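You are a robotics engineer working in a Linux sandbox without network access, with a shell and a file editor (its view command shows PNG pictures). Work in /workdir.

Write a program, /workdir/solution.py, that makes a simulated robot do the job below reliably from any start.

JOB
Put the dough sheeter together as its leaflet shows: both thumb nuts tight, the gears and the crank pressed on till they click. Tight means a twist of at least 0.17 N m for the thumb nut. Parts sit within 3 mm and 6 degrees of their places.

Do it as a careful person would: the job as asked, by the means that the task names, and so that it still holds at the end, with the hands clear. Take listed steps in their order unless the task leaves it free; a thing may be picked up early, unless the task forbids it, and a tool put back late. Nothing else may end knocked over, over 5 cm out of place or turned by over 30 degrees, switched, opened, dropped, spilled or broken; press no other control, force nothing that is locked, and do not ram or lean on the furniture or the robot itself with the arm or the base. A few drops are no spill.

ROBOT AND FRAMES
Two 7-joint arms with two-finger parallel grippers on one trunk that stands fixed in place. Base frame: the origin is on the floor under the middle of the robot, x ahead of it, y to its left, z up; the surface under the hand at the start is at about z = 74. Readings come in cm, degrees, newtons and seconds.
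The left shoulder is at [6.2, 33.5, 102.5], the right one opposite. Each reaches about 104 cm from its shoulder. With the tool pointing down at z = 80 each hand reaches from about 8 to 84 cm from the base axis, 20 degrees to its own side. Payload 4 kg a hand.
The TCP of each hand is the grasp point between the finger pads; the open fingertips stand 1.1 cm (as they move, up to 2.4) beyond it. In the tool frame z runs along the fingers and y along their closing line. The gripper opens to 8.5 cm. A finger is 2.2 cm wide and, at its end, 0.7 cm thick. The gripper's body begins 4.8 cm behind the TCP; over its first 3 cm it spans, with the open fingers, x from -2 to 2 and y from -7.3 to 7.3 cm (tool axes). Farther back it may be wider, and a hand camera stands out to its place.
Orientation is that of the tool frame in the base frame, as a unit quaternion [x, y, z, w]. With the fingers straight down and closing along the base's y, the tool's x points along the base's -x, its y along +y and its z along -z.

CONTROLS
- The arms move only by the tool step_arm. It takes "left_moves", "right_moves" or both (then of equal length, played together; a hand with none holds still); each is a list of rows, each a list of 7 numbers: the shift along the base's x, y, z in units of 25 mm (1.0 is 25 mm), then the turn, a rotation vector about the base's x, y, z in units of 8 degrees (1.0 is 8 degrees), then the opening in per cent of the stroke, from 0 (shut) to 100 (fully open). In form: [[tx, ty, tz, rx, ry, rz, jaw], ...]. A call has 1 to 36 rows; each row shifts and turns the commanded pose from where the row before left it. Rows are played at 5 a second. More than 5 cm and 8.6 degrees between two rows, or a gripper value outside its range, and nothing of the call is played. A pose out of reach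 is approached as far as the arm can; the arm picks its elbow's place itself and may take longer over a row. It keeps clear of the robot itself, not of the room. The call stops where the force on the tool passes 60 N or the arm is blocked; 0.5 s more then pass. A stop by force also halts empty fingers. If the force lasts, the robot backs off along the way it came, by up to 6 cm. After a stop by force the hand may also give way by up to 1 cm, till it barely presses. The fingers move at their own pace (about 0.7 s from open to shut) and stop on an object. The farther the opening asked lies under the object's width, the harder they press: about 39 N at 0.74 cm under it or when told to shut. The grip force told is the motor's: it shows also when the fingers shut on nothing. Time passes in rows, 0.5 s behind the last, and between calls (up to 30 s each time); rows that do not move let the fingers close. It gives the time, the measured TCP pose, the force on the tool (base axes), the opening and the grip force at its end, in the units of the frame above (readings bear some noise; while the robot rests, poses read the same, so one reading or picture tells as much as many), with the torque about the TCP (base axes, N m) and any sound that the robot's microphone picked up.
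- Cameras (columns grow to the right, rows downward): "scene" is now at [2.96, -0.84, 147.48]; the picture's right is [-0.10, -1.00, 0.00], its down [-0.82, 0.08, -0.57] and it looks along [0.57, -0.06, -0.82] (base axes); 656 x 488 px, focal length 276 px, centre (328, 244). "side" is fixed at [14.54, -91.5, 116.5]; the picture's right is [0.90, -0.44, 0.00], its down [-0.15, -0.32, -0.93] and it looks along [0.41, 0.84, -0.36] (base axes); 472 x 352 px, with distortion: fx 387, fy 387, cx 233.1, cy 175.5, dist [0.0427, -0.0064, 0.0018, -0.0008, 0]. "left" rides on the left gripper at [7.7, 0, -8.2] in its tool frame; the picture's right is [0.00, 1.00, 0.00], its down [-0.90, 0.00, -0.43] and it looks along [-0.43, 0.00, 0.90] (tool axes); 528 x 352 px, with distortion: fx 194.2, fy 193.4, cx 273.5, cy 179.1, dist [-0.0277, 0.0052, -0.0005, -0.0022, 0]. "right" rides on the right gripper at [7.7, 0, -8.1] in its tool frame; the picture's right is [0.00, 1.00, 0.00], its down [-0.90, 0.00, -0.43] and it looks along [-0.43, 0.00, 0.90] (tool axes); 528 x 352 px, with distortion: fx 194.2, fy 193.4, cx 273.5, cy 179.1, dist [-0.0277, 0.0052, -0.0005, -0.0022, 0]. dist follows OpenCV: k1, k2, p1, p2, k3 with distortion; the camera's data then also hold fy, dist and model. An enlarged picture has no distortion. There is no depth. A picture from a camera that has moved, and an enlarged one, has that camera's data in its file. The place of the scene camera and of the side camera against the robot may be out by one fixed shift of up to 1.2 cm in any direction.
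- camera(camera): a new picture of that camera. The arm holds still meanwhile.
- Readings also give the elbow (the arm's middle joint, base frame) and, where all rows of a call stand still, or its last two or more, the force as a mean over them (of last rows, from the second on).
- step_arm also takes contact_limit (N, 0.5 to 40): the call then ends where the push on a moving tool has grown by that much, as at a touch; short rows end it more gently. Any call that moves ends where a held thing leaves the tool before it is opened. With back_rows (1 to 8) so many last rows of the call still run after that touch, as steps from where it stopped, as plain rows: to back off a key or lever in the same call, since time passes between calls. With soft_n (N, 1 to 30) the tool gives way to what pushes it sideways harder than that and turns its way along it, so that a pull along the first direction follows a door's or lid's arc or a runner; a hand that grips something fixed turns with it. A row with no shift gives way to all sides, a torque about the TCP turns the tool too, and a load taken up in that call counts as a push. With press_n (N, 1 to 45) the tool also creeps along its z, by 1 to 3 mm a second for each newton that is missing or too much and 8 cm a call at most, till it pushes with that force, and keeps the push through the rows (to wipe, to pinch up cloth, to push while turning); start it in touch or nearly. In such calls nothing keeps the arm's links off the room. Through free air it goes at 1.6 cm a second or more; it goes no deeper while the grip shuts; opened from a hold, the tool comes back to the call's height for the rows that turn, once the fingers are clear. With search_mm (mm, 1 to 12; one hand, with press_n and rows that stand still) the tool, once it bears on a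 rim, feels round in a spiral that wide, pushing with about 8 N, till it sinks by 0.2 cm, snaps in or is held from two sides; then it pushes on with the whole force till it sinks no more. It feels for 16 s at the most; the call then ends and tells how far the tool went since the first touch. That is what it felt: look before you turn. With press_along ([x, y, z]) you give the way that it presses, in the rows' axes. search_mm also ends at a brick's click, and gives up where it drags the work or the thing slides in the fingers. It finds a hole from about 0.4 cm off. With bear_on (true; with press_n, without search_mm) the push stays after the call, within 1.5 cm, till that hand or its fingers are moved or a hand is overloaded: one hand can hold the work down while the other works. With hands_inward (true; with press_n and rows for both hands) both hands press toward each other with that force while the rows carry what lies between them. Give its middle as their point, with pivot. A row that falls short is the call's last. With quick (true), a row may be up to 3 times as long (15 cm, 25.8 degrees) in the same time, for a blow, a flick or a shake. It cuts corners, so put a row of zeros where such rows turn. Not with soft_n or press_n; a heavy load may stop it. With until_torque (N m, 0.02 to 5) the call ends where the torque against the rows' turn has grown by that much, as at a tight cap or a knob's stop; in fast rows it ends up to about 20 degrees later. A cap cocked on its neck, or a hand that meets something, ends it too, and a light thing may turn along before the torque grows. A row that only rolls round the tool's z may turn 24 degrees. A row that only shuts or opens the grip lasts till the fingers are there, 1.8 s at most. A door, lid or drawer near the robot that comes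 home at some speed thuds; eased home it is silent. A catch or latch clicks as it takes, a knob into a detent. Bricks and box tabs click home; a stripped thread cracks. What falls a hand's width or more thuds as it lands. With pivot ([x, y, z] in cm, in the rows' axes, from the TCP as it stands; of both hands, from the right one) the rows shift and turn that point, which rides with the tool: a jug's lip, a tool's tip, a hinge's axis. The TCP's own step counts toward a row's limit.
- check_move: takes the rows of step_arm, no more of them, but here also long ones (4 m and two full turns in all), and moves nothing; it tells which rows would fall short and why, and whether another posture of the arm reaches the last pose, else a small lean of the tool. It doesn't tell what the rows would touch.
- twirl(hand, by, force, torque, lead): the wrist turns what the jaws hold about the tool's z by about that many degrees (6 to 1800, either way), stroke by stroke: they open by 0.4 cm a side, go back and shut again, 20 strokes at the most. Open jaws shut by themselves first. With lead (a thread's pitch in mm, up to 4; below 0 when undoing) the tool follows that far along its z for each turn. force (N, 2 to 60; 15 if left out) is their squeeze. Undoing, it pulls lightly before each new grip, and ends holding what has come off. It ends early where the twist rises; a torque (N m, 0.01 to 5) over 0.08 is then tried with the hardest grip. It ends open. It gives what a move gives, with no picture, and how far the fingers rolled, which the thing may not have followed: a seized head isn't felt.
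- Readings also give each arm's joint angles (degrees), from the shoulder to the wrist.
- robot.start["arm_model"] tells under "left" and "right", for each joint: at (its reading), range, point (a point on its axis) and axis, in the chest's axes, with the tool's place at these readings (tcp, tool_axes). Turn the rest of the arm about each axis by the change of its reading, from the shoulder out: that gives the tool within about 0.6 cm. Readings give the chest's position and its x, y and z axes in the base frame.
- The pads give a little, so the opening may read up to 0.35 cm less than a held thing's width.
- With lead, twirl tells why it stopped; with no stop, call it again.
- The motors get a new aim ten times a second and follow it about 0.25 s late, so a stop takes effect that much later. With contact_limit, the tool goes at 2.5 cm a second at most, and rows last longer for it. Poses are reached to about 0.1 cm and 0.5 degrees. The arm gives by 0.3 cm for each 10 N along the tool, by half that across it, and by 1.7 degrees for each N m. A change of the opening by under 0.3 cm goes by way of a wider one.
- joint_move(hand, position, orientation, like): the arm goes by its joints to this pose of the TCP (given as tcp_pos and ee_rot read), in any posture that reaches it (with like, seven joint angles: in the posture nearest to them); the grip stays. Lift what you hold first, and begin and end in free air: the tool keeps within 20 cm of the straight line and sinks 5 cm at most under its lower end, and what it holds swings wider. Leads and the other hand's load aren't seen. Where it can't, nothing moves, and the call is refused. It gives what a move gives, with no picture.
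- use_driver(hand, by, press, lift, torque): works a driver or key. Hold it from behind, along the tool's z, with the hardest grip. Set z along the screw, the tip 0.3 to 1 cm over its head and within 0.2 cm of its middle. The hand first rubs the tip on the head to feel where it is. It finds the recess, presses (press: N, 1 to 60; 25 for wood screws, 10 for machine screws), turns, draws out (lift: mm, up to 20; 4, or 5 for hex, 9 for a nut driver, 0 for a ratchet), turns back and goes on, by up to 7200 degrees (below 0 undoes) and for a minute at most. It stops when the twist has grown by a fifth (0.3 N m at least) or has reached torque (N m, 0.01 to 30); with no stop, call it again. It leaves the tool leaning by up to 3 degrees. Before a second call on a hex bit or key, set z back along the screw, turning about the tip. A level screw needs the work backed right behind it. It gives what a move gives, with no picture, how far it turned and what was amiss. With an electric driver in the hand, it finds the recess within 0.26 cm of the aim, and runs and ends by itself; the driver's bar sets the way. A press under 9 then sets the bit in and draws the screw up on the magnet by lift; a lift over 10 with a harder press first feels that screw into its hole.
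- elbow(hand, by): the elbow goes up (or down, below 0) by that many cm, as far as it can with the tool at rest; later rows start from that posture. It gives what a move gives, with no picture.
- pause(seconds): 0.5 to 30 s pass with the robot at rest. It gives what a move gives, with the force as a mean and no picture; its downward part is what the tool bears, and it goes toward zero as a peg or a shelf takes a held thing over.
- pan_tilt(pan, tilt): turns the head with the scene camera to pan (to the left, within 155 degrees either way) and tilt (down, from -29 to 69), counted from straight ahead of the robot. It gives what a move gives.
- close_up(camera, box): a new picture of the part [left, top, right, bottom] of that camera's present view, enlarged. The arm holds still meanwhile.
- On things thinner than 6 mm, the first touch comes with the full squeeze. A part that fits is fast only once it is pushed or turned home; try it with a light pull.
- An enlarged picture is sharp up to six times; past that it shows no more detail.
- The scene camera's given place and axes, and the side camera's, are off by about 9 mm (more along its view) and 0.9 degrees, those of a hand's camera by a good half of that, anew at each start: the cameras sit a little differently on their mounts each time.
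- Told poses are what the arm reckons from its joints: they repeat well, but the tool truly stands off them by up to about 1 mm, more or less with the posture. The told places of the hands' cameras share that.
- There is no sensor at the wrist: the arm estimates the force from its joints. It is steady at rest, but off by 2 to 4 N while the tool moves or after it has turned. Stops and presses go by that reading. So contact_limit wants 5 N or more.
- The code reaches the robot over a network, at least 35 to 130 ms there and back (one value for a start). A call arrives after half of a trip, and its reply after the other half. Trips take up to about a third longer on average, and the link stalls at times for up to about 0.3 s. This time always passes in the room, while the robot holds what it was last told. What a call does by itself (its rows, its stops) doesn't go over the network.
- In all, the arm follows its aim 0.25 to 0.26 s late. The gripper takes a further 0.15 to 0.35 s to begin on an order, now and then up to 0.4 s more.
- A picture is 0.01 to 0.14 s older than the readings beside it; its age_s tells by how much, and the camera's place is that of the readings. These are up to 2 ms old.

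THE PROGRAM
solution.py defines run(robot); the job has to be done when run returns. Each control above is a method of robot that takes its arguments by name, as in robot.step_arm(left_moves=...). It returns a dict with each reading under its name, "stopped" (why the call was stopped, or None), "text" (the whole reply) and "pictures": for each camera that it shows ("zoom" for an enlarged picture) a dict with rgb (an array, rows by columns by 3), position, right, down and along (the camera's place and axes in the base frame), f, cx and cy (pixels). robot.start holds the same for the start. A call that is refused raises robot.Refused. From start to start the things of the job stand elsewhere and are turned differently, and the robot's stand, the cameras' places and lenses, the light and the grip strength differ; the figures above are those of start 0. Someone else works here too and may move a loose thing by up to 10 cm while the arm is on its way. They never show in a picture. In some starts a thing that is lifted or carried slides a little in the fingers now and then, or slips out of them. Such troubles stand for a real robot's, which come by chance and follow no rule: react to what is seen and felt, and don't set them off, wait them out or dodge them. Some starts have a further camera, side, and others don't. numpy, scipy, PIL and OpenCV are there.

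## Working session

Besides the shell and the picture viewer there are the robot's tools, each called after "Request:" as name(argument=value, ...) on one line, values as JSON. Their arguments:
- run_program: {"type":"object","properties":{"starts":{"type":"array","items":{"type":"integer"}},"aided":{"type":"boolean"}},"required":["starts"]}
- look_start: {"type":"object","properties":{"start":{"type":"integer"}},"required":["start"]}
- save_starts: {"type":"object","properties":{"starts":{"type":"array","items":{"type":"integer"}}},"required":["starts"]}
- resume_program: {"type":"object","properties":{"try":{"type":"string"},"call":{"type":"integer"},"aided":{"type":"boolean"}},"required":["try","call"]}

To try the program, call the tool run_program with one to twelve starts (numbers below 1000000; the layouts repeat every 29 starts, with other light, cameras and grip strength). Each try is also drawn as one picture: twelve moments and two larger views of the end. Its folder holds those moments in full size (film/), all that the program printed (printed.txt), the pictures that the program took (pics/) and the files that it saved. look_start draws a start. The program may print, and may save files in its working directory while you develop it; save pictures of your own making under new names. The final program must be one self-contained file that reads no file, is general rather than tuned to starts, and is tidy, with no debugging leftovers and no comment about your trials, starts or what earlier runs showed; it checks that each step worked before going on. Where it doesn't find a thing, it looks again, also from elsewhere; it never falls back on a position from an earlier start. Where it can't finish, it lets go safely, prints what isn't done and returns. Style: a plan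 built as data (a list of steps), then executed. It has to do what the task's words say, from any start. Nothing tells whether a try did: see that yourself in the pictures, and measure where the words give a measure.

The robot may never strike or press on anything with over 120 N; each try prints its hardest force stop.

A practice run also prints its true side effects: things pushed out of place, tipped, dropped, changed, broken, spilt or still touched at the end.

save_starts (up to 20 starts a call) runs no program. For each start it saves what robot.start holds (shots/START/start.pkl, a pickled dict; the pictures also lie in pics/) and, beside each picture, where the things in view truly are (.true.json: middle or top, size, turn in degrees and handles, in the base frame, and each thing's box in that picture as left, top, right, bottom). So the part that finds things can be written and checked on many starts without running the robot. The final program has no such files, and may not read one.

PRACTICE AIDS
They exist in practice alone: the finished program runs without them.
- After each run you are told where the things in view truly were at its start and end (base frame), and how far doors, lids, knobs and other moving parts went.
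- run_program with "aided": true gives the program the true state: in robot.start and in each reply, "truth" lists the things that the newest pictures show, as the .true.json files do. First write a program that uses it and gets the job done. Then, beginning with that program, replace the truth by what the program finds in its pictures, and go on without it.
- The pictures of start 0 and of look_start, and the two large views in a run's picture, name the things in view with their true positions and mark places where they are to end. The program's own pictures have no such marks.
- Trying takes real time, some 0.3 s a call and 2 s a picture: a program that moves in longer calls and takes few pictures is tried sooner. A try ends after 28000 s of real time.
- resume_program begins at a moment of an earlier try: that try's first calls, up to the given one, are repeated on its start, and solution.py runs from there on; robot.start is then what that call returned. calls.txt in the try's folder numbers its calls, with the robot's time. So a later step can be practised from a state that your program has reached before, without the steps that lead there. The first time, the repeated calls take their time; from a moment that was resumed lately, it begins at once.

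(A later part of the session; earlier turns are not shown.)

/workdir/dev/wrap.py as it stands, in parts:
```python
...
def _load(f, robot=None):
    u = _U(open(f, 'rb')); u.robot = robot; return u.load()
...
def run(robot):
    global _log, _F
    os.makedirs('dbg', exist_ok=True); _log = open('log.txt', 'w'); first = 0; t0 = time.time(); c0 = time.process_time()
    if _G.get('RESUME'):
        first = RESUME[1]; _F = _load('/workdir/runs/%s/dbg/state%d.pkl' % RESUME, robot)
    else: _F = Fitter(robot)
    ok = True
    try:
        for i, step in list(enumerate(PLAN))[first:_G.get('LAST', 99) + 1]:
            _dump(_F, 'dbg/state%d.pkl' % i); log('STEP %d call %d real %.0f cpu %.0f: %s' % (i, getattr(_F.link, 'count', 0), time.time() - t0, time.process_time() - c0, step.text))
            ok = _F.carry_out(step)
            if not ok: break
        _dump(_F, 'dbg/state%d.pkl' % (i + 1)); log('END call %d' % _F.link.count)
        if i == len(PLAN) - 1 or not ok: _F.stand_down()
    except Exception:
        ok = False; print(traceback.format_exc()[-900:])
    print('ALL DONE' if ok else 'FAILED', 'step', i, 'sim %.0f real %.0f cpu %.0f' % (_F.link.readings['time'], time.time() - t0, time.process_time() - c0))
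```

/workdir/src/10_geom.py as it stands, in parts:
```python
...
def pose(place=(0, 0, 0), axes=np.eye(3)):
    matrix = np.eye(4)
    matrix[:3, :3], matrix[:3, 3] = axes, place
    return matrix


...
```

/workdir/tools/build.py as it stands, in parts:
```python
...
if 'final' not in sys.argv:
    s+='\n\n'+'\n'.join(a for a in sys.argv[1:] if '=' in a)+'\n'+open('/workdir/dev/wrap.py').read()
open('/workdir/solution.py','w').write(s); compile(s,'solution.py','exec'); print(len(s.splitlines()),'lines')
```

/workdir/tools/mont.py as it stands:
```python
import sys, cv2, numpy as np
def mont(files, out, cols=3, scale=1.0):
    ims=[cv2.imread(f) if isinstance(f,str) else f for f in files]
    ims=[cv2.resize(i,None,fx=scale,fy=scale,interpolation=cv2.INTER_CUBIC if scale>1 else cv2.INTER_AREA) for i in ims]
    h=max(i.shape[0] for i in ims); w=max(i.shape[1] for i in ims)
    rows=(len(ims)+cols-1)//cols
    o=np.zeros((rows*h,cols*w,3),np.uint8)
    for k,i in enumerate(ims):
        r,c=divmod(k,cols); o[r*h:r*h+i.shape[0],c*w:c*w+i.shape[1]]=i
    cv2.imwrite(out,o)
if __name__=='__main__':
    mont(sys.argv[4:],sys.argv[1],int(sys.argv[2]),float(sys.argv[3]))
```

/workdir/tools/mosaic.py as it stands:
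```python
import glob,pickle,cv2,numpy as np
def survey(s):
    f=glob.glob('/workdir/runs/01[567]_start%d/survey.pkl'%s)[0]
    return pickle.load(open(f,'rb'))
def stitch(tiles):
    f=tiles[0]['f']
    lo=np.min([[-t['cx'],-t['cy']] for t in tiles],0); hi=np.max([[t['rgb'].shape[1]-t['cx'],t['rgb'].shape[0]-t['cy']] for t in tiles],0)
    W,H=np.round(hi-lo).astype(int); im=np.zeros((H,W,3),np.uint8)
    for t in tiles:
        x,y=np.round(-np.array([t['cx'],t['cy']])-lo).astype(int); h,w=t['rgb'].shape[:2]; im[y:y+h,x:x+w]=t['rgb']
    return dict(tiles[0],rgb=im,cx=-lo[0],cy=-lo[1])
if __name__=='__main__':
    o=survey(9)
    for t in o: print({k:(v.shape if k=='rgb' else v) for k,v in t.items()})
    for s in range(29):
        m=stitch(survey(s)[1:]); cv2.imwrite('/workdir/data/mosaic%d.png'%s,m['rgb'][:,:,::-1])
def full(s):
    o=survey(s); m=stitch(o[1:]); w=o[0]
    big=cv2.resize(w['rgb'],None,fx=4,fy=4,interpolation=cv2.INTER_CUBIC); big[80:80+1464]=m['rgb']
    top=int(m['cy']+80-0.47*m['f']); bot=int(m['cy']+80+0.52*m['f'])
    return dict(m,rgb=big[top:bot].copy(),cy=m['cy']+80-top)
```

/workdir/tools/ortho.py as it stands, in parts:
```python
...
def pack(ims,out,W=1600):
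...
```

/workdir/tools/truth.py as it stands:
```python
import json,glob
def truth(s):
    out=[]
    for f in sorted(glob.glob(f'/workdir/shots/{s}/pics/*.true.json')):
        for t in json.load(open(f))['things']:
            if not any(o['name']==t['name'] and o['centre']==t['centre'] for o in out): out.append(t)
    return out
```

```bash
cd /workdir && cat src/75_fitter.py
```

```text
# ---------------------------------------------------------------------------
# Carrying out the steps
# ---------------------------------------------------------------------------

ATTEMPTS = 7
TOUCH = 7               # N
PITCH = 0.125           # of the studs' thread
TIGHT = 0.25            # N m


class Fitter:
    def __init__(self, robot):
        self.link, self.bench = Link(robot), Bench()
        self.head = Head(self.link)
        self.hands = {name: Hand(self.link, name) for name in HANDS}
        self.hand = self.hands["left"]

    def carry_out(self, step):
        """Do a step, trying again after each setback; tells whether it got done."""
        for _ in range(ATTEMPTS):
            try:
                step.action(self, step)
                return True
            except Setback as setback:
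                print(f"Setback ({step.text}): {setback}")
                if isinstance(setback, Missing):
                    self.bench.things.remove(setback.thing)
                    self.bench.missed.append(setback.thing)
        return False

    def stand_down(self):
        """Set down what is still held, and take the hands away."""
        try:
            if self.hand.held:
                self.set_down()
            self.use(None)
        except Setback as setback:
            print("The hands stay where they are:", setback)

    def use(self, name):
        """Park the other hand and work with this one; with None both are parked."""
        for hand in self.hands.values():
            if hand.name != name and distance(hand.tool, hand.rest)[0] > 1:
                hand.travel(hand.rest, self.bench.things)
        self.hand = self.hands.get(name, self.hand)
        return self.hand

    # -- Looking --

    def overview(self):
        self.use(None)
        table = box(*zip(TABLE_LOW, TABLE_HIGH), (TABLE, TABLE))
        return self.head.look(np.vstack([table, (TABLE_HIGH[0] + 12, 0, TABLE + 27)]))

    def view_of(self, point, radius, names=None, focal=190, suits=lambda tool: True):
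        """Take a hand's camera over a point and look at what lies round it."""
        for name in names or sorted(HANDS, key=lambda name: name != self.hand.name)[:1 if self.hand.held else 2]:
            tool = next(filter(suits, self.hands[name].viewpoints(point, self.bench.things)), None)
            if tool is not None:
                self.use(name).travel(tool, self.bench.things)
                if not self.hand.held and self.hand.opening < STROKE:
                    self.hand.set_jaws(STROKE)
                return self.hand.look(point + lathe(2, (0, 0), [(0, radius)]), focal)
        raise Setback("no hand can look there")

    def calibrate(self, name):
        """Find how a hand's camera sits, from views of the frame at both ends and turned about."""
        bench, hand, sightings = self.bench, self.hands[name], []
        frame = Belief(None, (2, 2, 0, 0, 0, 5))
        for end, least_turn in ((6, 0), (-6, 0), (0, 115)):
            before = hand.tool
            view = self.view_of(apply(bench.frame.pose, (end, 0, 3)), 23, [name], 330,
                                lambda tool: distance(before, tool)[1] >= least_turn)
            if not bench.find_frame(Search(view), bench.frame.middle[:2] - 12, bench.frame.middle[:2] + 12):
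                raise Setback("the hand's camera does not show the frame")
            if not sightings:
                frame.pose = frame.prior = on_table(bench.frame.pose)
            view.carrier = Belief(view.carrier.pose, (0.04,) * 6)
            view.carrier.pose = frame.pose @ inverse(bench.frame.pose) @ view.carrier.prior
            sightings.append(Sighting(view, FRAME.shape, [frame]))
        fit(sightings, [frame, hand.mount] + [sighting.view.carrier for sighting in sightings], (0.6, 0.4, 0.25, 0.12))
        bench.place_frame(frame.pose)
        if min(fit([sighting], [], [0.12])[0] for sighting in sightings) < LEAST_MERIT:
            hand.mount.pose = CAMERA_MOUNT
            raise Setback("the views of the frame do not agree")

    def survey(self, step):
        self.bench = bench = Bench()
        for hand in self.hands.values():
            if distance(hand.tool, hand.rest)[0] > 1:
                hand.follow([shift(z=max(0, TABLE + 38 - hand.aim[2, 3])) @ hand.aim])
        search = Search(self.overview())
        bench.add_found(search, LEAFLET, TABLE_LOW, TABLE_HIGH + [12, 0])
        if not bench.find_frame(search, TABLE_LOW, TABLE_HIGH):
            raise Setback("the frame is not to be seen")
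        from_afar = bench.frame.pose
        for name in reversed(HANDS):
            self.calibrate(name)
        if distance(from_afar, bench.frame.pose)[0] < 4:
            view, mount = search.view, self.head.mount
            mount.pose = inverse(view.carrier.pose) @ bench.frame.pose @ inverse(from_afar) @ view.pose
            fit([Sighting(view, FRAME.shape, [Belief(bench.frame.pose)])], [mount])
        bench.things = [bench.frame]
        for kind in KINDS:
            bench.add_found(search, kind, TABLE_LOW, TABLE_HIGH + [12 * (kind is LEAFLET), 0])

    def seek(self, kind):
        """Look for a thing: where it was last, then from the head, then all over the table."""
        bench = self.bench

        def shows(view, low, high, ignored=()):
            if kind is FRAME:
                return bench.find_frame(Search(view), low, high)
            return bench.add_found(Search(view), kind, low, high, ignored=ignored)

        def shows_near(place):
            try:
                view = self.view_of(np.r_[place[:2], TABLE], 21, focal=450)
            except Missing:
                raise
            except Setback:
                return False
            return shows(view, place[:2] - 19, place[:2] + 19)

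        last = [thing.middle for thing in [bench.frame] + bench.missed if thing.kind is kind][-1:]
        behind_frame = bench.frame.middle * [1.25, 1.25, 0]
        cells = sorted(grid((35, 60, 75), (-45, -22, 0, 22, 45), [0]), key=lambda at: np.linalg.norm(at - behind_frame))
        if not (any(map(shows_near, last)) or shows(self.overview(), TABLE_LOW, TABLE_HIGH, bench.missed)
                or any(map(shows_near, [behind_frame] + cells))):
            raise Setback(f"the {kind.name} is not to be seen")

    def inspect(self, thing, name=None):
        view = self.view_of(thing.middle, thing.kind.shape.radius + 7, name and [name, *HANDS])
        if self.bench.study(view, thing) < LEAST_MERIT:
            raise Missing(thing, "is not where it seemed to be")
        thing.studied = True

    def sight(self, points):
        """Measure both the frame and the part in the hand, from where the hand is."""
        hand, thing = self.hand, self.hand.held
        thing.pose = hand.tool @ hand.hold
        view = hand.look(np.vstack([points, apply(thing.pose, thing.kind.shape.corners + box(1, 1, 1))]))
        self.bench.track_hold(view, hand)
        if not self.bench.track_frame(view):
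            self.seek(FRAME)
            raise Setback("the frame is not where it was")

    # -- Taking parts up and setting them down --

    def seat_berth(self, step):
        frame = self.bench.frame.pose
        return Berth([frame @ seat for seat in step.seats], frame[:3, :3] @ step.way, self.bench.machine)

    def route(self, thing, berths, things=None):
        """The best way to take a thing from where it lies to the berths."""
        source = Berth([thing.pose @ symmetry for symmetry in thing.kind.symmetries])
        if thing.way is not None:
            source.way, source.mates = thing.way, self.bench.machine
        return best_route(thing.kind, [*berths, source], things or self.bench.others(thing),
                          {name: 1.5 * (name != self.hand.name) for name in HANDS})

    def onward(self, berth):
        """The best way to bring what is in the hand to a berth."""
        hand = self.hand
        length, angle = distance(hand.grasp.pose, inverse(hand.hold))
        grasp = hand.grasp if length < 0.3 and angle < 4 else replace(hand.grasp, pose=inverse(hand.hold))
        route = best_route(hand.held.kind, [berth], self.bench.others(hand.held), {hand.name: 0}, [grasp])
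        return route.visits[0] if route and not route.blockers else None

    def pick(self, thing, route):
        """Take a thing up. Gives False, with the hand empty, if it turns out to lie otherwise."""
        hand, visit, kind = self.use(route.hand), route.visits[-1], thing.kind
        hand.travel(visit.empty[-1], self.bench.things)
        hand.opening, hand.way_out, thing.studied = visit.opening, visit.empty, False
        hand.go(beyond(visit.empty, STAND_OFF)[::-1])
        view = hand.look(apply(thing.pose, kind.shape.corners + box(1.5, 1.5, 1.5)))
        if self.bench.settle(view, thing) < LEAST_MERIT:
            return False
        where = nearest([thing.pose @ symmetry for symmetry in kind.symmetries], visit.pose)
        move = where @ inverse(visit.pose)
        length, angle = distance(visit.empty[0], move @ visit.empty[0])
        if length > 0.6 or angle > 7:
            thing.studied = True
            return False
        hand.way_out = [move @ tool for tool in visit.empty]
        goal = hand.way_out[0]
        hand.go([goal @ shift(z=-STAND_OFF)])
        hand.follow([goal], 0.5, contact_limit=TOUCH + 1)
        if distance(hand.tool, goal)[0] > 0.4:
            raise Setback(f"the fingers met something on the way to the {kind.name}")
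        x, _, z = difference(hand.tool, goal)[:3]
        hand.set_jaws(0)
        if not max(route.grasp.width - 0.45, 0.1) < hand.width < route.grasp.width + 0.25:
            hand.set_jaws(visit.opening)
            raise Setback(f"the fingers did not close properly on the {kind.name}")
        hand.held, hand.grasp, hand.hold = thing, route.grasp, shift(x, 0, z) @ inverse(route.grasp.pose)
        hand.way_out, thing.way = [pose((tool - visit.empty[0])[:3, 3]) @ pose(goal[:3, 3], (move @ tool)[:3, :3])
                                   for tool in visit.loaded], None
        hand.withdraw()
        return True

    def fetch(self, thing, routes, depth=0):
        """Take a thing up by the first of the routes(thing) that exists, clearing what is in the way."""
        for _ in range(6):
            route = next(filter(None, routes(thing)), None)
            if not thing.studied:
                self.inspect(thing, route and route.hand)
            elif route is None or (route.blockers and depth > 1):
                return None
            elif route.blockers:
                self.move_aside(route.blockers[0], depth + 1)
                thing.studied = False
            elif self.pick(thing, route):
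                return route
        raise Setback(f"the {thing.kind.name} could not be taken up")

    def let_go(self, visit):
        """Open the fingers and back them off."""
        hand, thing = self.hand, self.hand.held
        thing.pose, hand.held = hand.tool @ hand.hold, None
        hand.way_out = [hand.aim @ inverse(visit.empty[0]) @ tool for tool in visit.empty]
        hand.set_jaws(visit.opening)
        hand.follow([hand.aim @ shift(z=-STAND_OFF)], 1.5)

    def set_down(self, spots=()):
        """Put what is in the hand on the table, on one of these spots if it can."""
        hand, thing = self.hand, self.hand.held
        choices = itertools.chain([spots], (self.bench.free_spots(thing, up) for up in thing.kind.ups))
        visit = next(filter(None, (self.onward(Berth([spot @ s for spot in choice for s in thing.kind.symmetries]))
                                   for choice in choices if choice)), None)
        if visit is None:
            raise Setback(f"there is no place to set the {thing.kind.name} down")
        hand.travel(visit.loaded[-1], self.bench.things)
        hand.way_out = visit.loaded
        hand.go(beyond(visit.loaded, 4)[::-1])
        hand.follow([visit.loaded[0], shift(z=-1.2) @ visit.loaded[0]], 0.4, contact_limit=TOUCH)
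        self.let_go(visit)

    def move_aside(self, thing, depth=0):
        """Set a part down where there is room, lying so that it can go on to its seat if that can be had."""
        kind = thing.kind
        step = next(step for step in PLAN if step.kind is kind)
        last_leg = best_route(kind, [self.seat_berth(step)], self.as_built(step), dict.fromkeys(HANDS, 0))

        def routes(_):
            for onward, up in itertools.product((last_leg, None), kind.ups):
                spots = np.array([spot @ s for spot in self.bench.free_spots(thing, up) for s in kind.symmetries])
                if len(spots):
                    costs = strain(onward.hand, spots @ onward.grasp.pose) if onward else np.zeros(len(spots))
                    costs = costs.reshape(-1, len(kind.symmetries)).min(1).repeat(len(kind.symmetries))
                    yield self.route(thing, [Berth(spots, costs=costs)])

        route = self.fetch(thing, routes, depth)
        if route is None:
            thing.studied = False
            raise Setback(f"no grasp reaches the {kind.name}")
        self.set_down([route.visits[0].pose])

    def as_built(self, until=None):
        """The fixed things, and the parts on their seats as they will be before a step."""
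        steps = itertools.takewhile(lambda step: step is not until, PLAN)
        return [thing for thing in self.bench.things if not thing.kind.grips] + [
            Thing(step.kind, self.bench.frame.pose @ step.seats[0], step.seats[0]) for step in steps if step.kind]

    def make_room(self, step):
        """Move the parts that could not be reached once others are on the frame."""
        for later in PLAN[::-1]:
            for thing in self.bench.loose(later.kind) if later.action is Fitter.fit else ():
                if gap(thing.kind.shape, thing.pose, self.bench.frame, 6.0) < 6:
                    route = self.route(thing, [], self.as_built(later))
                    if route is None or route.cost > 10:
                        self.move_aside(thing)

    # -- Fitting --

    def fit(self, step):
        """Fetch a part and bring it home."""
        for _ in range(4):
            if self.hand.held and self.hand.held.kind is not step.kind:
                self.set_down()
            if self.hand.held:
                return self.bring_home(step)
            if not self.bench.loose(step.kind):
                self.seek(step.kind)
            thing = self.handiest(step)
            if not self.fetch(thing, lambda part: [self.route(part, [self.seat_berth(step)])]):
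                self.move_aside(thing)
        raise Setback(f"no grasp takes the {step.kind.name} to its seat")

    def handiest(self, step):
        def cost(thing):
            route = self.route(thing, [self.seat_berth(step)])
            return thing.way is None, route.cost if route else math.inf

        things = self.bench.loose(step.kind)
        return min(things, key=cost) if len(things) > 1 else things[0]

    def bring_home(self, step):
        hand, bench, thing = self.hand, self.bench, self.hand.held
        for looked in (False, True):
            visit = self.onward(self.seat_berth(step))
            if visit is None:
                self.set_down()
                raise Setback(f"the {thing.kind.name} could not reach its seat as it was held")
            if not looked or sum(distance(hand.aim, visit.loaded[-1])) > 6:
                hand.travel(visit.loaded[-1], bench.things)
            if not looked:
                self.sight(apply(bench.frame.pose, FRAME.shape.corners))
        seat = inverse(bench.frame.pose) @ visit.pose
        hand.way_out = visit.loaded
        hand.go(beyond(visit.loaded, np.linalg.norm(step.way))[::-1], contact_limit=TOUCH + 2)
        self.sight(apply(visit.pose, thing.kind.shape.corners + box(4, 4, 1)))
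        goal, way = bench.frame.pose @ seat @ inverse(hand.hold), bench.frame.pose[:3, :3] @ step.way
        hand.way_out = [goal @ inverse(visit.loaded[0]) @ tool for tool in visit.loaded]
        hand.go([pose(way) @ goal])
        self.feel_home(goal, unit(way), step.clicks)
        self.let_go(visit)
        self.confirm(step, thing)

    def feel_home(self, goal, out, clicks):
        """Move in till the tool is at its goal, feeling round for the opening where the part bears on a rim."""
        hand, sounds = self.hand, len(self.link.sounds)

        def short():
            return (hand.tool - goal)[:3, 3] @ out

        def clicked():
            return any(word in str(self.link.sounds[sounds:]) for word in ("snap", "click"))

        for _ in range(4):
            hand.follow([pose(-(short() + 0.45) * out) @ hand.aim], 0.3, contact_limit=TOUCH)
            if short() < 0.15 and clicks and not clicked():
                hand.follow([pose(-0.6 * out) @ hand.aim], 0.15, contact_limit=14)
            if clicked() if clicks else short() < 0.15:
                return
            hand.follow([hand.aim] * 3, press_n=9, search_mm=3, press_along=(-out).tolist())
        raise Setback(f"the {hand.held.kind.name} stopped {short():.1f} cm short of its seat")

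    def confirm(self, step, thing):
        """Check in a picture that a part sits where it belongs."""
        bench = self.bench
        view = self.hand.look(apply(thing.pose, thing.kind.shape.corners + box(5, 5, 5)))
        bench.track_frame(view)
        seat = nearest(step.seats, inverse(bench.frame.pose) @ thing.pose)
        way = bench.frame.pose[:3, :3] @ step.way
        length, angle = bench.seat_miss(view, thing, step.seats if step.spins else [seat], way)
        if step.clicks or (length < 0.28 and angle < 5.5):
            thing.seat = nearest(step.seats, inverse(bench.frame.pose) @ thing.pose)
            bench.place_frame(bench.frame.pose)
        else:
            thing.seat, thing.way, thing.studied = None, way, length < math.inf
            raise Setback(f"the {thing.kind.name} does not sit right")

    # -- Screwing --

    def stroke(self, nut, name, tilt):
        """The longest turn about the nut's stud that a hand can make in one go, as tool poses."""
        tip = apply(nut.pose, (0, 0, 0.3))
        tools = [pose(tip) @ turn(-angle * Z) @ turn(tilt * Y) @ DOWN
                 @ shift(z=-fingertip(2.3) - 1.1 * math.tan(math.radians(abs(tilt)))) for angle in range(0, 360, 20)]
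        free = [leeway(name, [tool, tool @ shift(z=-4)]).min() > 0
                and all(gap(hand_shape(3.3), tool, thing) > LEAST_GAP for thing in self.bench.others(nut))
                for tool in tools]
        runs = [[]]
        for tool, usable in 2 * list(zip(tools, free)):
            if not (usable and followable(name, runs[-1][-1:] + [tool])):
                runs.append([])
            runs[-1] += [tool] * bool(usable)
        return max(runs, key=len)

    def screw(self, step):
        """Run a nut down its stud, and tighten it."""
        bench = self.bench
        nut = min((thing for thing in bench.things if thing.kind is step.kind),
                  key=lambda thing: distance(thing.pose, bench.frame.pose @ step.seats[0])[0])
        name, tools = max(((name, self.stroke(nut, name, 0)) for name in HANDS),
                          key=lambda option: len(option[1]) + 3 * (option[0] == self.hand.name))
        if len(tools) < 8:
            raise Setback("no hand can turn the nut where it is")
        hand, turned = self.use(name), 0
        way_in = between(tools[0], tools[0] @ shift(z=-4))
        hand.travel(way_in[-1], bench.things)
        hand.set_jaws(3.3)
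        hand.way_out = way_in
        hand.go([tools[0]], contact_limit=TOUCH + 2)
        while turned < 6.5:
            hand.set_jaws(1.95)
            path = [shift(z=-PITCH * k / 18) @ tool for k, tool in enumerate(tools)]
            stopped = hand.follow(path[1:], until_torque=0.14)["stopped"]
            hand.set_jaws(3.3)
            back = np.argmin([distance(tool, hand.aim)[1] for tool in tools])
            hand.follow([tools[back]])
            hand.follow(tools[back::-1], angle=24)
            turned += (len(tools) - 1) / 18
            if stopped:
                break
        stopped = None
        for _ in range(2):
            stopped = stopped or self.link.call("twirl", hand=name, by=1500, force=20, torque=TIGHT,
                                                lead=10 * PITCH)["stopped"]
        hand.aim, hand.opening = hand.tool, hand.width
        hand.way_out = between(hand.aim, hand.aim @ shift(z=-5))
        hand.withdraw()
        if "torque asked" not in (stopped or ""):
            raise Setback(f"the nut did not come tight: {stopped}")
        nut.seat = None
        self.confirm(step, nut)
```

```bash
cd /workdir && ls; ls runs | tail -20; ls tools; head -60 runs/020_start3/log.txt | cut -c1-220; cat tools/tfind.py; cat tools/core.py; cat tools/ov.py; cat tools/l
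```

```text
data
dev
pics
runs
shots
solution.py
src
start0
tools
view
016_start15
016_start16
016_start17
016_start18
016_start19
016_start20
016_start21
016_start22
016_start23
017_start24
017_start25
017_start26
017_start27
017_start28
018_start9
019_start9
020_start3
020_start4
020_start7
020_start9
ba.py
build.py
core.py
fit_frame.py
fit_gear.py
fit_more.py
fit_parts.py
l
log.sh
mont.py
mosaic.py
ortho.py
ov.py
pfit.py
show.py
showfound.py
sub.py
tfind.py
tplan.py
truth.py
   0.0 STEP 0 call 0 real 0 cpu 0: find the frame and the parts
  23.7   #1 found leaflet [74.86 -0.97 86.19]  1.4s
  23.7   #2 find_frame True 0.48/421 ERR [ 1.13  3.15 -1.06] tilt 0
  34.8   #3 find_frame True 0.55/411 ERR [-0.31  0.36 -0.02] tilt 0
  37.8   #4 find_frame True 0.55/388 ERR [-0.31  0.35 -0.  ] tilt 0
  46.2   #5 find_frame True 0.48/434 ERR [-0.22 -0.4   0.03] tilt 0
  46.2   calibrate right [-0.01  0.08  0.03 -0.22  1.01 -0.71] frame [51.81 13.31 82.95] yaw -97.9 up [0. 0. 1.] low 0.00 ERR [0.01 0.01 0.05] tilt 0 5.7s
  61.7   #6 find_frame True 0.47/438 ERR [0.38 0.13 0.1 ] tilt 0
  65.1   #7 find_frame True 0.48/426 ERR [0.36 0.17 0.07] tilt 0
  73.0   #8 find_frame True 0.51/459 ERR [-0.14 -0.43  0.07] tilt 0
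  73.0   calibrate left [ 0.09  0.41  0.24  0.15  0.15 -0.11] frame [51.76 13.3  82.95] yaw -98.3 up [0. 0. 1.] low 0.00 ERR [-0.04 -0.    0.05] tilt 0 5.7s
  73.0   #1 found leaflet 1.5s
  73.0   #1 found box lid [ 36.65 -18.89  78.6 ]  0.6s
  73.0   #1 found blue roller [39.7  64.85 75.18] ERR [-6.6  27.35 -1.32] tilt 90 0.4s
  73.0   #1 found steel roller [41.04 57.32 75.4 ] ERR [-6.46 26.82 -1.1 ] tilt 90 2.1s
  73.0   #1 found gear guard [39.5  19.8  80.04] ERR [-5.5  26.2  -0.16] tilt 0 1.3s
  73.0   #1 found divider rack 1.0s
  73.0   #1 found gear rack 1.0s
  73.0   #1 found cap rack [25.98 46.45 74.17]  0.7s
  73.0   #1 found roller rack [39.15 61.55 72.93]  0.8s
  73.0   #1 found scraper 0.5s
  73.0   #1 found feed shelf [65.7  42.72 75.47] ERR [27.3  63.82  0.47] tilt 0 [ 81.66 -48.37  74.79] ERR [ 46.66 -14.87  -0.21] tilt 0 2.4s
  73.0   #1 found tie bar [ 74.25 -29.76  74.95] ERR [ 35.85 -74.26  -0.15] tilt 0 2.3s
  73.0   #1 found bearing cap [22.71 58.2  76.19] ERR [-6.79 25.   -0.01] tilt 0 2.1s
  73.0   #1 found crank 2.4s
  73.0   #1 found black gear 1.8s
  73.0   #1 found brass gear 1.4s
  73.0   #1 found bearing block [49.61 11.1  75.83] ERR [15.61  7.7   0.03] tilt 0 [28.54 28.56 75.78] ERR [-5.46 25.16 -0.02] tilt 0 3.1s
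  73.0   #1 found thumb nut [23.61 26.41 74.89] ERR [-5.09 24.81 -0.01] tilt 0 [46.83 23.57 74.94] ERR [-6.77 27.17  0.04] tilt 0 2.3s
  73.0 STEP 1 call 37 real 137 cpu 45: make room round the frame
  73.0   route gear guard left cost 0.2 w 3.0 tilts [5] open [4.5]  0.4s
  73.0   route thumb nut NONE 0.8s
  73.0   route thumb nut NONE 1.8s
  73.0   route thumb nut NONE 0.5s
  73.0   route thumb nut NONE 0.1s
  73.0   route thumb nut NONE 1.4s
  73.0   route thumb nut NONE 1.2s
  73.0   route thumb nut NONE 0.1s
 105.2   #10 settle thumb nut 0.26/4 d[  0.05  -0.06   0.1   -1.68  -6.   -17.76] [50.58 23.5  76.75] yaw 75.1 up [ 0.95  0.31 -0.1 ] low 1.48 ERR [-3.02 27.1   1.85] tilt 0 0.1s
 105.2   #9 study thumb nut 0.26/4 d[  2.79  -0.14   2.87 123.88  20.83 112.74] [50.58 23.5  76.75] yaw 75.1 up [ 0.95  0.31 -0.1 ] low 1.48 ERR [-3.02 27.1   1.85] tilt 0 0.6s
 105.2   route thumb nut NONE 0.2s
 105.2   route thumb nut NONE 0.5s
 105.2   route thumb nut NONE 0.0s
 105.2   route thumb nut NONE 0.1s
 105.2   route thumb nut NONE 1.8s
 105.2   route thumb nut NONE 0.1s
 105.2 Setback (make room round the frame): no grasp reaches the thumb nut
 105.2   route gear guard left cost 0.2 w 3.0 tilts [5] open [4.5]  0.0s
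 105.2   route thumb nut NONE 0.3s
 105.2   route thumb nut NONE 0.1s
 105.2   route thumb nut NONE 0.4s
 105.2   route thumb nut NONE 0.1s
 105.2   route thumb nut NONE 0.2s
 105.2   route thumb nut NONE 2.3s
 105.2   route thumb nut NONE 0.1s
 113.7   #12 settle thumb nut 0.14/6 d[-0.01  0.02  0.    0.44  2.46 17.98] [50.43 23.59 76.79] yaw -6.0 up [ 1.   -0.   -0.06] low 1.54 ERR [-3.17 27.19  1.89] tilt 0 0.1s
 113.7   #11 study thumb nut 0.14/6 d[ 0.04 -0.19 -0.14 -6.03  1.51 18.47] [50.43 23.59 76.79] yaw -6.0 up [ 1.   -0.   -0.06] low 1.54 ERR [-3.17 27.19  1.89] tilt 0 0.6s
 113.7   route thumb nut NONE 0.2s
 113.7   route thumb nut NONE 0.5s
 113.7   route thumb nut NONE 0.1s
import os; os.environ['OMP_NUM_THREADS']=os.environ['OPENBLAS_NUM_THREADS']='1'
import sys; sys.path.insert(0,'/workdir/tools')
from core import *
cv2.setNumThreads(1)
from mosaic import full
from truth import truth
def cam(p): return pose(p['position'],Rotation.from_matrix(np.c_[p['right'],p['down'],p['along']]).as_matrix())
TN={'frame':'sheeter frame','scraper':'roller scraper'}
def one(s):
    m=full(s); v=View(m,Belief(cam(m)),Belief(np.eye(4),[.9]*3+[.4]*3)); T=truth(s); t=time.time()
    S=Search(v); known=[]; out=[]; off=0
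    for k in KINDS:
        r=S.find(k,known,(18,-66),(100 if k is LEAFLET else 88,66),k.count)
        for i in range(k.count):
            if i>=len(r): out.append('--  '); continue
            merit,w=r[i]; e=' '
            th=Thing(k,w)
            if k is FRAME:
                b=Belief(pose([*w[:2,3],74])@turn(Z*heading(w[:,0])),(2,2,0,0,0,5)); l=known[0].pose; l=Belief(pose([*l[:2,3],74])@turn(Z*heading(l[:,0])),(2,2,0,0,0,5)); fit([Sighting(v,k.shape,[b]),Sighting(v,LEAFLET.shape,[l])],[b,l,v.mount],(1.2,.6,.25,.12)); th.pose=b.pose; known[0].pose=l.pose
                off=th.middle-[x['centre'] for x in T if x['name']=='sheeter frame'][0]; off[2]=0
            d=[np.linalg.norm((th.middle-off-x['centre'])) for x in T if x['name']==TN.get(k.name,k.name)]
            if d and min(d)>1.5 and len(d)==k.count: e='*' if min(d)>3 else '+'
            if merit>.3: known.append(th)
            out.append('%2.0f%s '%(100*merit,e))
    print('%2d'%s,''.join(out),'%.0fs'%(time.time()-t),flush=True)
    pickle.dump([(t.kind.name,pose(-off)@t.pose) for t in known],open('/workdir/data/found%d.pkl'%s,'wb'))
    im=draw([Sighting(v,t.kind.shape,[Belief(t.pose)]) for t in known]); cv2.imwrite('/workdir/view/found%d.png'%s,im)
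if __name__=='__main__':
    import multiprocessing as mp
    print('   lea fra lid blu ste gua div grk crk rrk scr she she tie cap cap cra bla bra blo blo nut nut')
    with mp.Pool(2) as p: p.map(one,[int(a) for a in sys.argv[1:]] or range(29),1)
import glob,sys,pickle,time
sys.path.insert(0,'/workdir/tools')
for _f in sorted(glob.glob('/workdir/src/*.py')): exec(compile(open(_f).read(),_f,'exec'))
from ortho import pack
np.set_printoptions(precision=3,suppress=True,linewidth=200)
def draw(sightings,scale=1,flip=False,label='',view=None):
    v=view or sightings[0].view; im=cv2.resize(v.rgb[:,:,::-1],None,fx=scale,fy=scale,interpolation=cv2.INTER_CUBIC)
    for s in sightings:
        s.search(0.12); m=s.matches(0.05)[1]
        for p,k in zip(s.pixels,m):
            q=((p+0.5)*scale-0.5)
            cv2.circle(im,tuple(int(a) for a in np.round(q*16)),10,(0,255,0) if k>0.25 else (255,0,255),-1,cv2.LINE_AA,4)
    if flip: im=im[::-1,::-1].copy()
    cv2.putText(im,label,(5,16),0,0.5,(255,0,0),2)
    return im
import sys,glob,cv2; sys.path.insert(0,'/workdir/tools')
from ortho import pack
d=sorted(glob.glob('/workdir/runs/%s'%sys.argv[1].replace('_','_start')))[-1]
ims=[]; W=528
for a in sys.argv[2:]:
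    if a[0]=='w': W=int(a[1:]); continue
    if '_' in a: d=sorted(glob.glob('/workdir/runs/%s'%a.replace('_','_start')))[-1]; continue
    for f in sorted(glob.glob(d+('/dbg/%03d_*.jpg'%int(a) if a.isdigit() else '/dbg/*%s*.jpg'%a))):
        im=cv2.imread(f); k=W/im.shape[1]; ims.append(cv2.resize(im,None,fx=k,fy=k,interpolation=cv2.INTER_AREA))
pack(ims,'a')
#!/bin/bash
# l RUN_START FROMSTEP TOSTEP [exclude-regex]
d=/workdir/runs/${1/_/_start}
grep -E '^ *[0-9]+\.[0-9] ' $d/log.txt | awk "/STEP $2 /{p=1} /STEP $(($3+1)) /{p=0} p" | grep -vE "time: |${4:-found|track_frame|find_frame| study | route }" | sed 's/the force on the tool changed by as much as was asked/TOUCH/; s/stopped in row//; s/ [0-9.]*s$//; s/  */ /g; s/ tilt [0-9]*$//; s/step_arm //; s/ (\(left\|right\) hand)//; s/up \[ *-*0\. -*0\. 1\. *\] //; s/\[ /[/g; s/\([^0-9]\)0\./\1./g' | cut -c1-220 | uniq
```

```bash
cd /workdir && python3 tools/ov.py 020_3 w1000 1 2; cat tools/ortho.py | tail -20; cat tools/truth.py; cat tools/sub.py
```

```text
        x=int(round((g-ur[0])*ppc)); cv2.line(o,(x,0),(x,len(v)),(255,255,0),1)
    for g in np.arange(np.ceil(vr[0]/grid)*grid,vr[1],grid):
        y=int(round((vr[1]-g)*ppc)); cv2.line(o,(0,y),(len(u),y),(255,255,0),1)
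    im=cv2.addWeighted(im,0.65,o,0.35,0)
    for g in range(int(np.ceil(ur[0])),int(ur[1])+1): cv2.putText(im,str(g),(int((g-ur[0])*ppc)+1,len(v)-3),0,0.4,(255,0,0),1)
    for g in range(int(np.ceil(vr[0])),int(vr[1])+1): cv2.putText(im,str(g),(1,int((vr[1]-g)*ppc)-1),0,0.4,(255,0,0),1)
    cv2.putText(im,f'{ax}={val}',(25,14),0,0.5,(255,0,255),1)
    return im
def pack(ims,out,W=1600):
    rows=[];cur=[]
    for i in ims:
        if cur and sum(c.shape[1]+4 for c in cur)+i.shape[1]>W: rows.append(cur);cur=[]
        cur.append(i)
    rows.append(cur)
    o=np.zeros((sum(max(c.shape[0] for c in r)+4 for r in rows),max(sum(c.shape[1]+4 for c in r) for r in rows),3),np.uint8);y=0
    for r in rows:
        x=0
        for c in r: o[y:y+c.shape[0],x:x+c.shape[1]]=c; x+=c.shape[1]+4
        y+=max(c.shape[0] for c in r)+4
    cv2.imwrite('/workdir/view/'+out+'.png',o)
import json,glob
def truth(s):
    out=[]
    for f in sorted(glob.glob(f'/workdir/shots/{s}/pics/*.true.json')):
        for t in json.load(open(f))['things']:
            if not any(o['name']==t['name'] and o['centre']==t['centre'] for o in out): out.append(t)
    return out
import glob
def sub(f,a,b,n=1):
    f=glob.glob('/workdir/src/%s*'%f)[0] if f[0].isdigit() else '/workdir/'+f
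    s=open(f).read(); assert a in s,(f,a); assert n!=1 or s.count(a)==1,('many',f,a); open(f,'w').write(s.replace(a,b))
def cut(f,a,z,b):
    """replace from a up to (not including) z"""
    f=glob.glob('/workdir/src/%s*'%f)[0] if f[0].isdigit() else '/workdir/'+f
    s=open(f).read(); assert s.count(a)==1,(f,a,s.count(a)); i=s.index(a); j=s.index(z,i+len(a)) if z else len(s); open(f,'w').write(s[:i]+b+s[j:])
```

View /workdir/view/a.png

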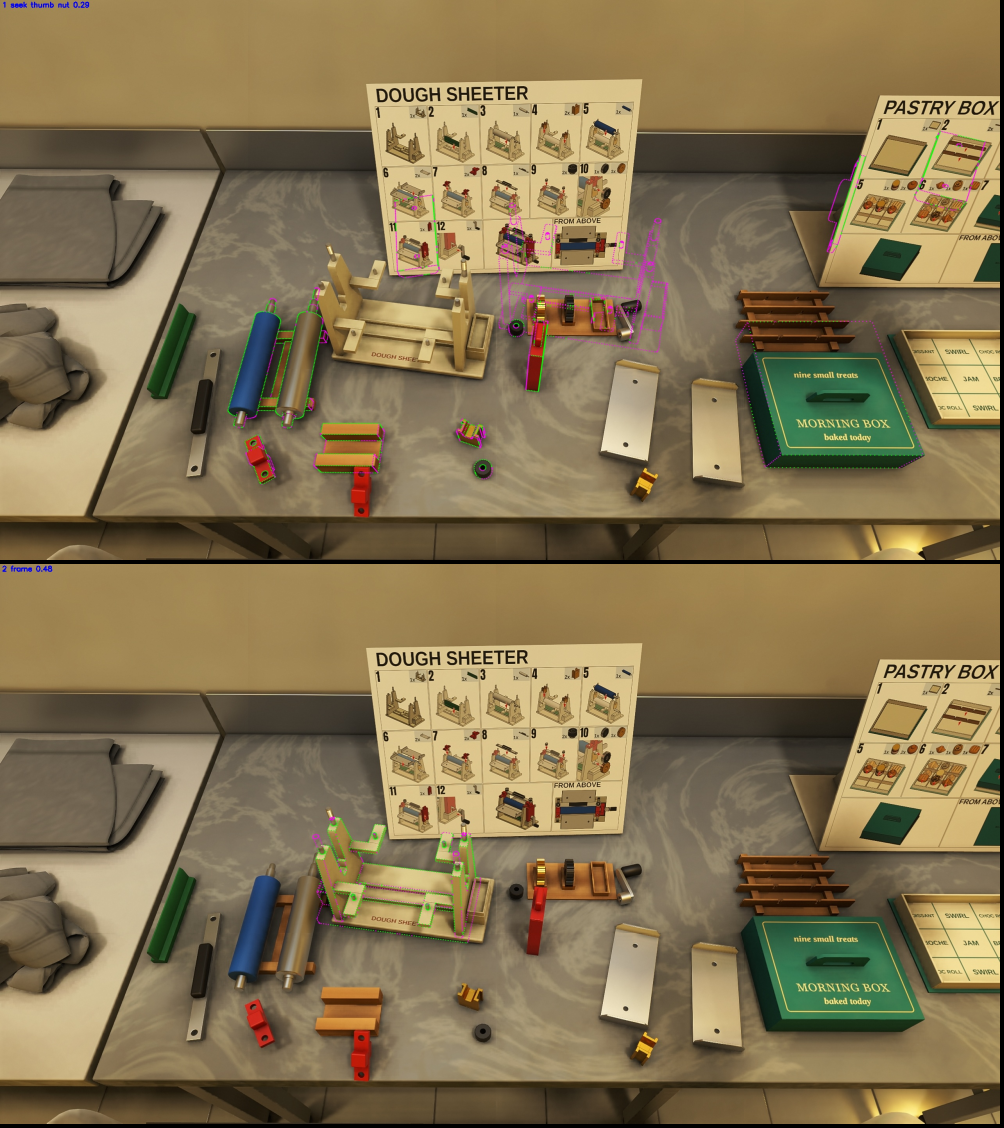

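```bash
cd /workdir && grep -h "blue roller" runs/020_start9/log.txt runs/020_start4/log.txt | cut -c1-200; grep -h "blue roller" runs/020_start7/log.txt | cut -c1-200
```

```text
  71.0   #1 found blue roller [46.64 27.75 75.97] ERR [ 0.34  0.25 -0.53] tilt 90 0.6s
 336.9 STEP 6 call 163 real 402 cpu 84: lay the blue roller on the blocks
 336.9   route blue roller left cost 0.3 w 4.0 tilts [0, 0] open [5.5, 5.5]  0.3s
 341.6   #55 settle blue roller 0.57/53 d[ 0.    0.    0.02  0.01  0.26 -0.  ] [44.69 27.47 76.5 ] yaw -179.8 up [ 0. -0.  1.] low 0.49 ERR [-1.61 -0.03  0.  ] tilt 90 0.2s
 341.6   #54 study blue roller 0.57/53 d[  0.04  -0.07  -0.01  -0.02   0.63 179.96] [44.69 27.47 76.5 ] yaw -179.8 up [ 0. -0.  1.] low 0.49 ERR [-1.61 -0.03  0.  ] tilt 90 0.6s
 341.6   route blue roller left cost 0.3 w 4.0 tilts [0, 0] open [5.5, 5.5]  0.1s
 346.4   #56 settle blue roller 0.57/52 d[-0.02 -0.    0.05 -0.01 -0.13 -0.04] [44.71 27.48 76.55] yaw -179.8 up [ 0. -0.  1.] low 0.52 ERR [-1.59 -0.02  0.05] tilt 90 0.2s
 356.2   pick blue roller True w 3.96 0.3s
 362.5   #57 track_hold blue roller 0.66/42 d[ 0.06  0.    0.15  0.09 -0.38 -0.08]  ERR [-0.27 -1.58  0.04] tilt 90 0.6s
 367.4   #59 track_hold blue roller 0.57/42 d[ 0.01  0.01  0.03  0.03 -0.08 -0.11]  ERR [-0.18 -1.56  0.07] tilt 90 0.6s
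 376.9   #62 seat_miss blue roller 0.61/50 d[ 0.06 -0.01 -0.02 -0.07 -0.62  0.14] [0.02 0.93] ERR [-0.18 -1.63 -0.02] tilt 90 0.1s
  66.5   #1 found blue roller [51.53 27.62 76.16] ERR [ 0.23  0.12 -0.34] tilt 90 0.4s
 268.5 STEP 6 call 121 real 334 cpu 67: lay the blue roller on the blocks
 268.5   route blue roller left cost 0.3 w 4.0 tilts [0, 1] open [5.5, 5.5]  0.2s
 274.5   #46 settle blue roller 0.55/53 d[-0.43  0.02  0.48  0.04 -0.22 -0.01] [49.65 27.45 76.49] yaw -179.9 up [0. 0. 1.] low 0.47 ERR [-1.65 -0.05 -0.01] tilt 90 0.2s
 274.5   #45 study blue roller 0.55/53 d[   0.04   -0.09   -0.06   -0.98    0.26 -179.71] [49.65 27.45 76.49] yaw -179.9 up [0. 0. 1.] low 0.47 ERR [-1.65 -0.05 -0.01] tilt 90 0.6s
 274.5   route blue roller left cost 0.3 w 4.0 tilts [0, 0] open [5.5, 5.5]  0.1s
 279.2   #47 settle blue roller 0.55/52 d[-0.   -0.    0.03 -0.04 -0.15  0.03] [49.65 27.45 76.53] yaw -179.9 up [ 0.01 -0.    1.  ] low 0.48 ERR [-1.65 -0.05  0.03] tilt 90 0.2s
 288.9   pick blue roller True w 3.97 0.3s
 295.1   #48 track_hold blue roller 0.73/37 d[ 0.03  0.07 -0.07 -0.02  0.16 -0.17]  ERR [-0.14 -1.58  0.01] tilt 90 0.4s
 299.7   #50 track_hold blue roller 0.66/37 d[-0.   -0.   -0.01  0.06  0.03  0.01]  ERR [-0.16 -1.63  0.1 ] tilt 90 0.4s
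 308.6   #53 seat_miss blue roller 0.56/52 d[-0.   -0.02 -0.05 -0.2  -1.06  0.17] [0.02 1.07] ERR [-0.11 -1.54  0.  ] tilt 90 0.1s
1049.8 STEP 17 call 346 real 1242 cpu 111: press the black gear on the blue roller
1154.0 Setback (press the black gear on the blue roller): the black gear stopped -0.4 cm short of its seat
1243.1 Setback (press the black gear on the blue roller): the black gear stopped -0.4 cm short of its seat
1325.2 Setback (press the black gear on the blue roller): the black gear stopped -0.4 cm short of its seat
1414.6 Setback (press the black gear on the blue roller): the black gear stopped -0.4 cm short of its seat
1498.4 Setback (press the black gear on the blue roller): the black gear stopped -0.4 cm short of its seat
1575.2 Setback (press the black gear on the blue roller): the black gear stopped -0.4 cm short of its seat
1655.7 Setback (press the black gear on the blue roller): the black gear stopped -0.3 cm short of its seat
  74.1   #1 found blue roller [52.   33.02 75.5 ] ERR [ 0.7   0.52 -1.  ] tilt 90 0.4s
 278.4 STEP 6 call 125 real 344 cpu 70: lay the blue roller on the blocks
 278.4   route blue roller left cost 0.5 w 4.0 tilts [0, 1] open [5.5, 5.5]  0.2s
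 283.3   #46 settle blue roller 0.53/57 d[ 0.    0.   -0.03 -0.02 -0.05 -0.  ] [51.33 32.53 76.5 ] yaw 0.3 up [-0.  0.  1.] low 0.50 ERR [0.03 0.03 0.  ] tilt 90 0.2s
 283.3   #45 study blue roller 0.53/57 d[ 0.04 -0.07  0.03  0.06  0.83  0.57] [51.33 32.53 76.5 ] yaw 0.3 up [-0.  0.  1.] low 0.50 ERR [0.03 0.03 0.  ] tilt 90 0.5s
 283.3   route blue roller left cost 0.3 w 4.0 tilts [0, 0] open [5.5, 5.5]  0.1s
 288.5   #47 settle blue roller 0.56/53 d[ 0.   -0.    0.04  0.02  0.13 -0.01] [51.33 32.53 76.54] yaw 0.2 up [-0.  0.  1.] low 0.52 ERR [0.03 0.03 0.04] tilt 90 0.2s
 298.2   pick blue roller True w 3.96 0.3s
 302.6   #48 track_hold blue roller 0.71/33 d[ 0.02 -0.01  0.04  0.03 -0.24 -0.1 ]  ERR [-0.03 -0.04 -0.03] tilt 90 0.5s
 307.5   #50 track_hold blue roller 0.62/32 d[-0.   -0.02 -0.    0.02  0.1   0.09]  ERR [-0.02  0.03  0.04] tilt 90 0.6s
 316.8   #53 seat_miss blue roller 0.58/51 d[ 0.03  0.09  0.02 -0.15 -1.08  0.13] [0.05 0.93] ERR [ 0.   -0.08 -0.05] tilt 90 0.1s
```

```bash
cd /workdir && cat > tools/dv.py <<'EOF'
"""offline access to the dev build: from dv import *; b,v,a,k,tr=case('020_9',54)"""
import os; os.environ['OMP_NUM_THREADS']=os.environ['OPENBLAS_NUM_THREADS']='1'
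import glob,sys,pickle,time
sys.path.insert(0,'/workdir/tools')
for _f in sorted(glob.glob('/workdir/src/*.py'))+['/workdir/dev/wrap.py']: exec(compile(open(_f).read(),_f,'exec'))
from ortho import pack
cv2.setNumThreads(1)
print=_print
load=_load; err=_err; truth_now=_truth; where_is=_where; KIND=_K
def rundir(r): return sorted(glob.glob('/workdir/runs/'+r.replace('_','_start')))[-1]
def case(r,n):
    c=_load(glob.glob(rundir(r)+'/dbg/%03d_*.pkl'%n)[0]); _truth['now']=c[-1] or []; return c
def state(r,n): return _load(rundir(r)+'/dbg/state%d.pkl'%n)
EOF
python3 - <<'EOF'
import sys; sys.path.insert(0,'tools')
from dv import *
ims=[]
for r,n in (('020_9',54),('020_9',56),('020_4',45),('020_7',45)):
    b,v,a,k,tr=case(r,n); ims.append(cv2.resize(v.rgb[:,:,::-1],None,fx=1.5,fy=1.5,interpolation=cv2.INTER_CUBIC)); print(v.focal,v.pose[:3,3])
pack(ims,'a')
EOF
```

```text
287.3 [ 57.16  27.98 106.36]
215.0 [53.14 27.91 93.31]
282.2 [ 62.33  26.58 105.9 ]
247.2 [ 51.41  32.74 104.93]
```

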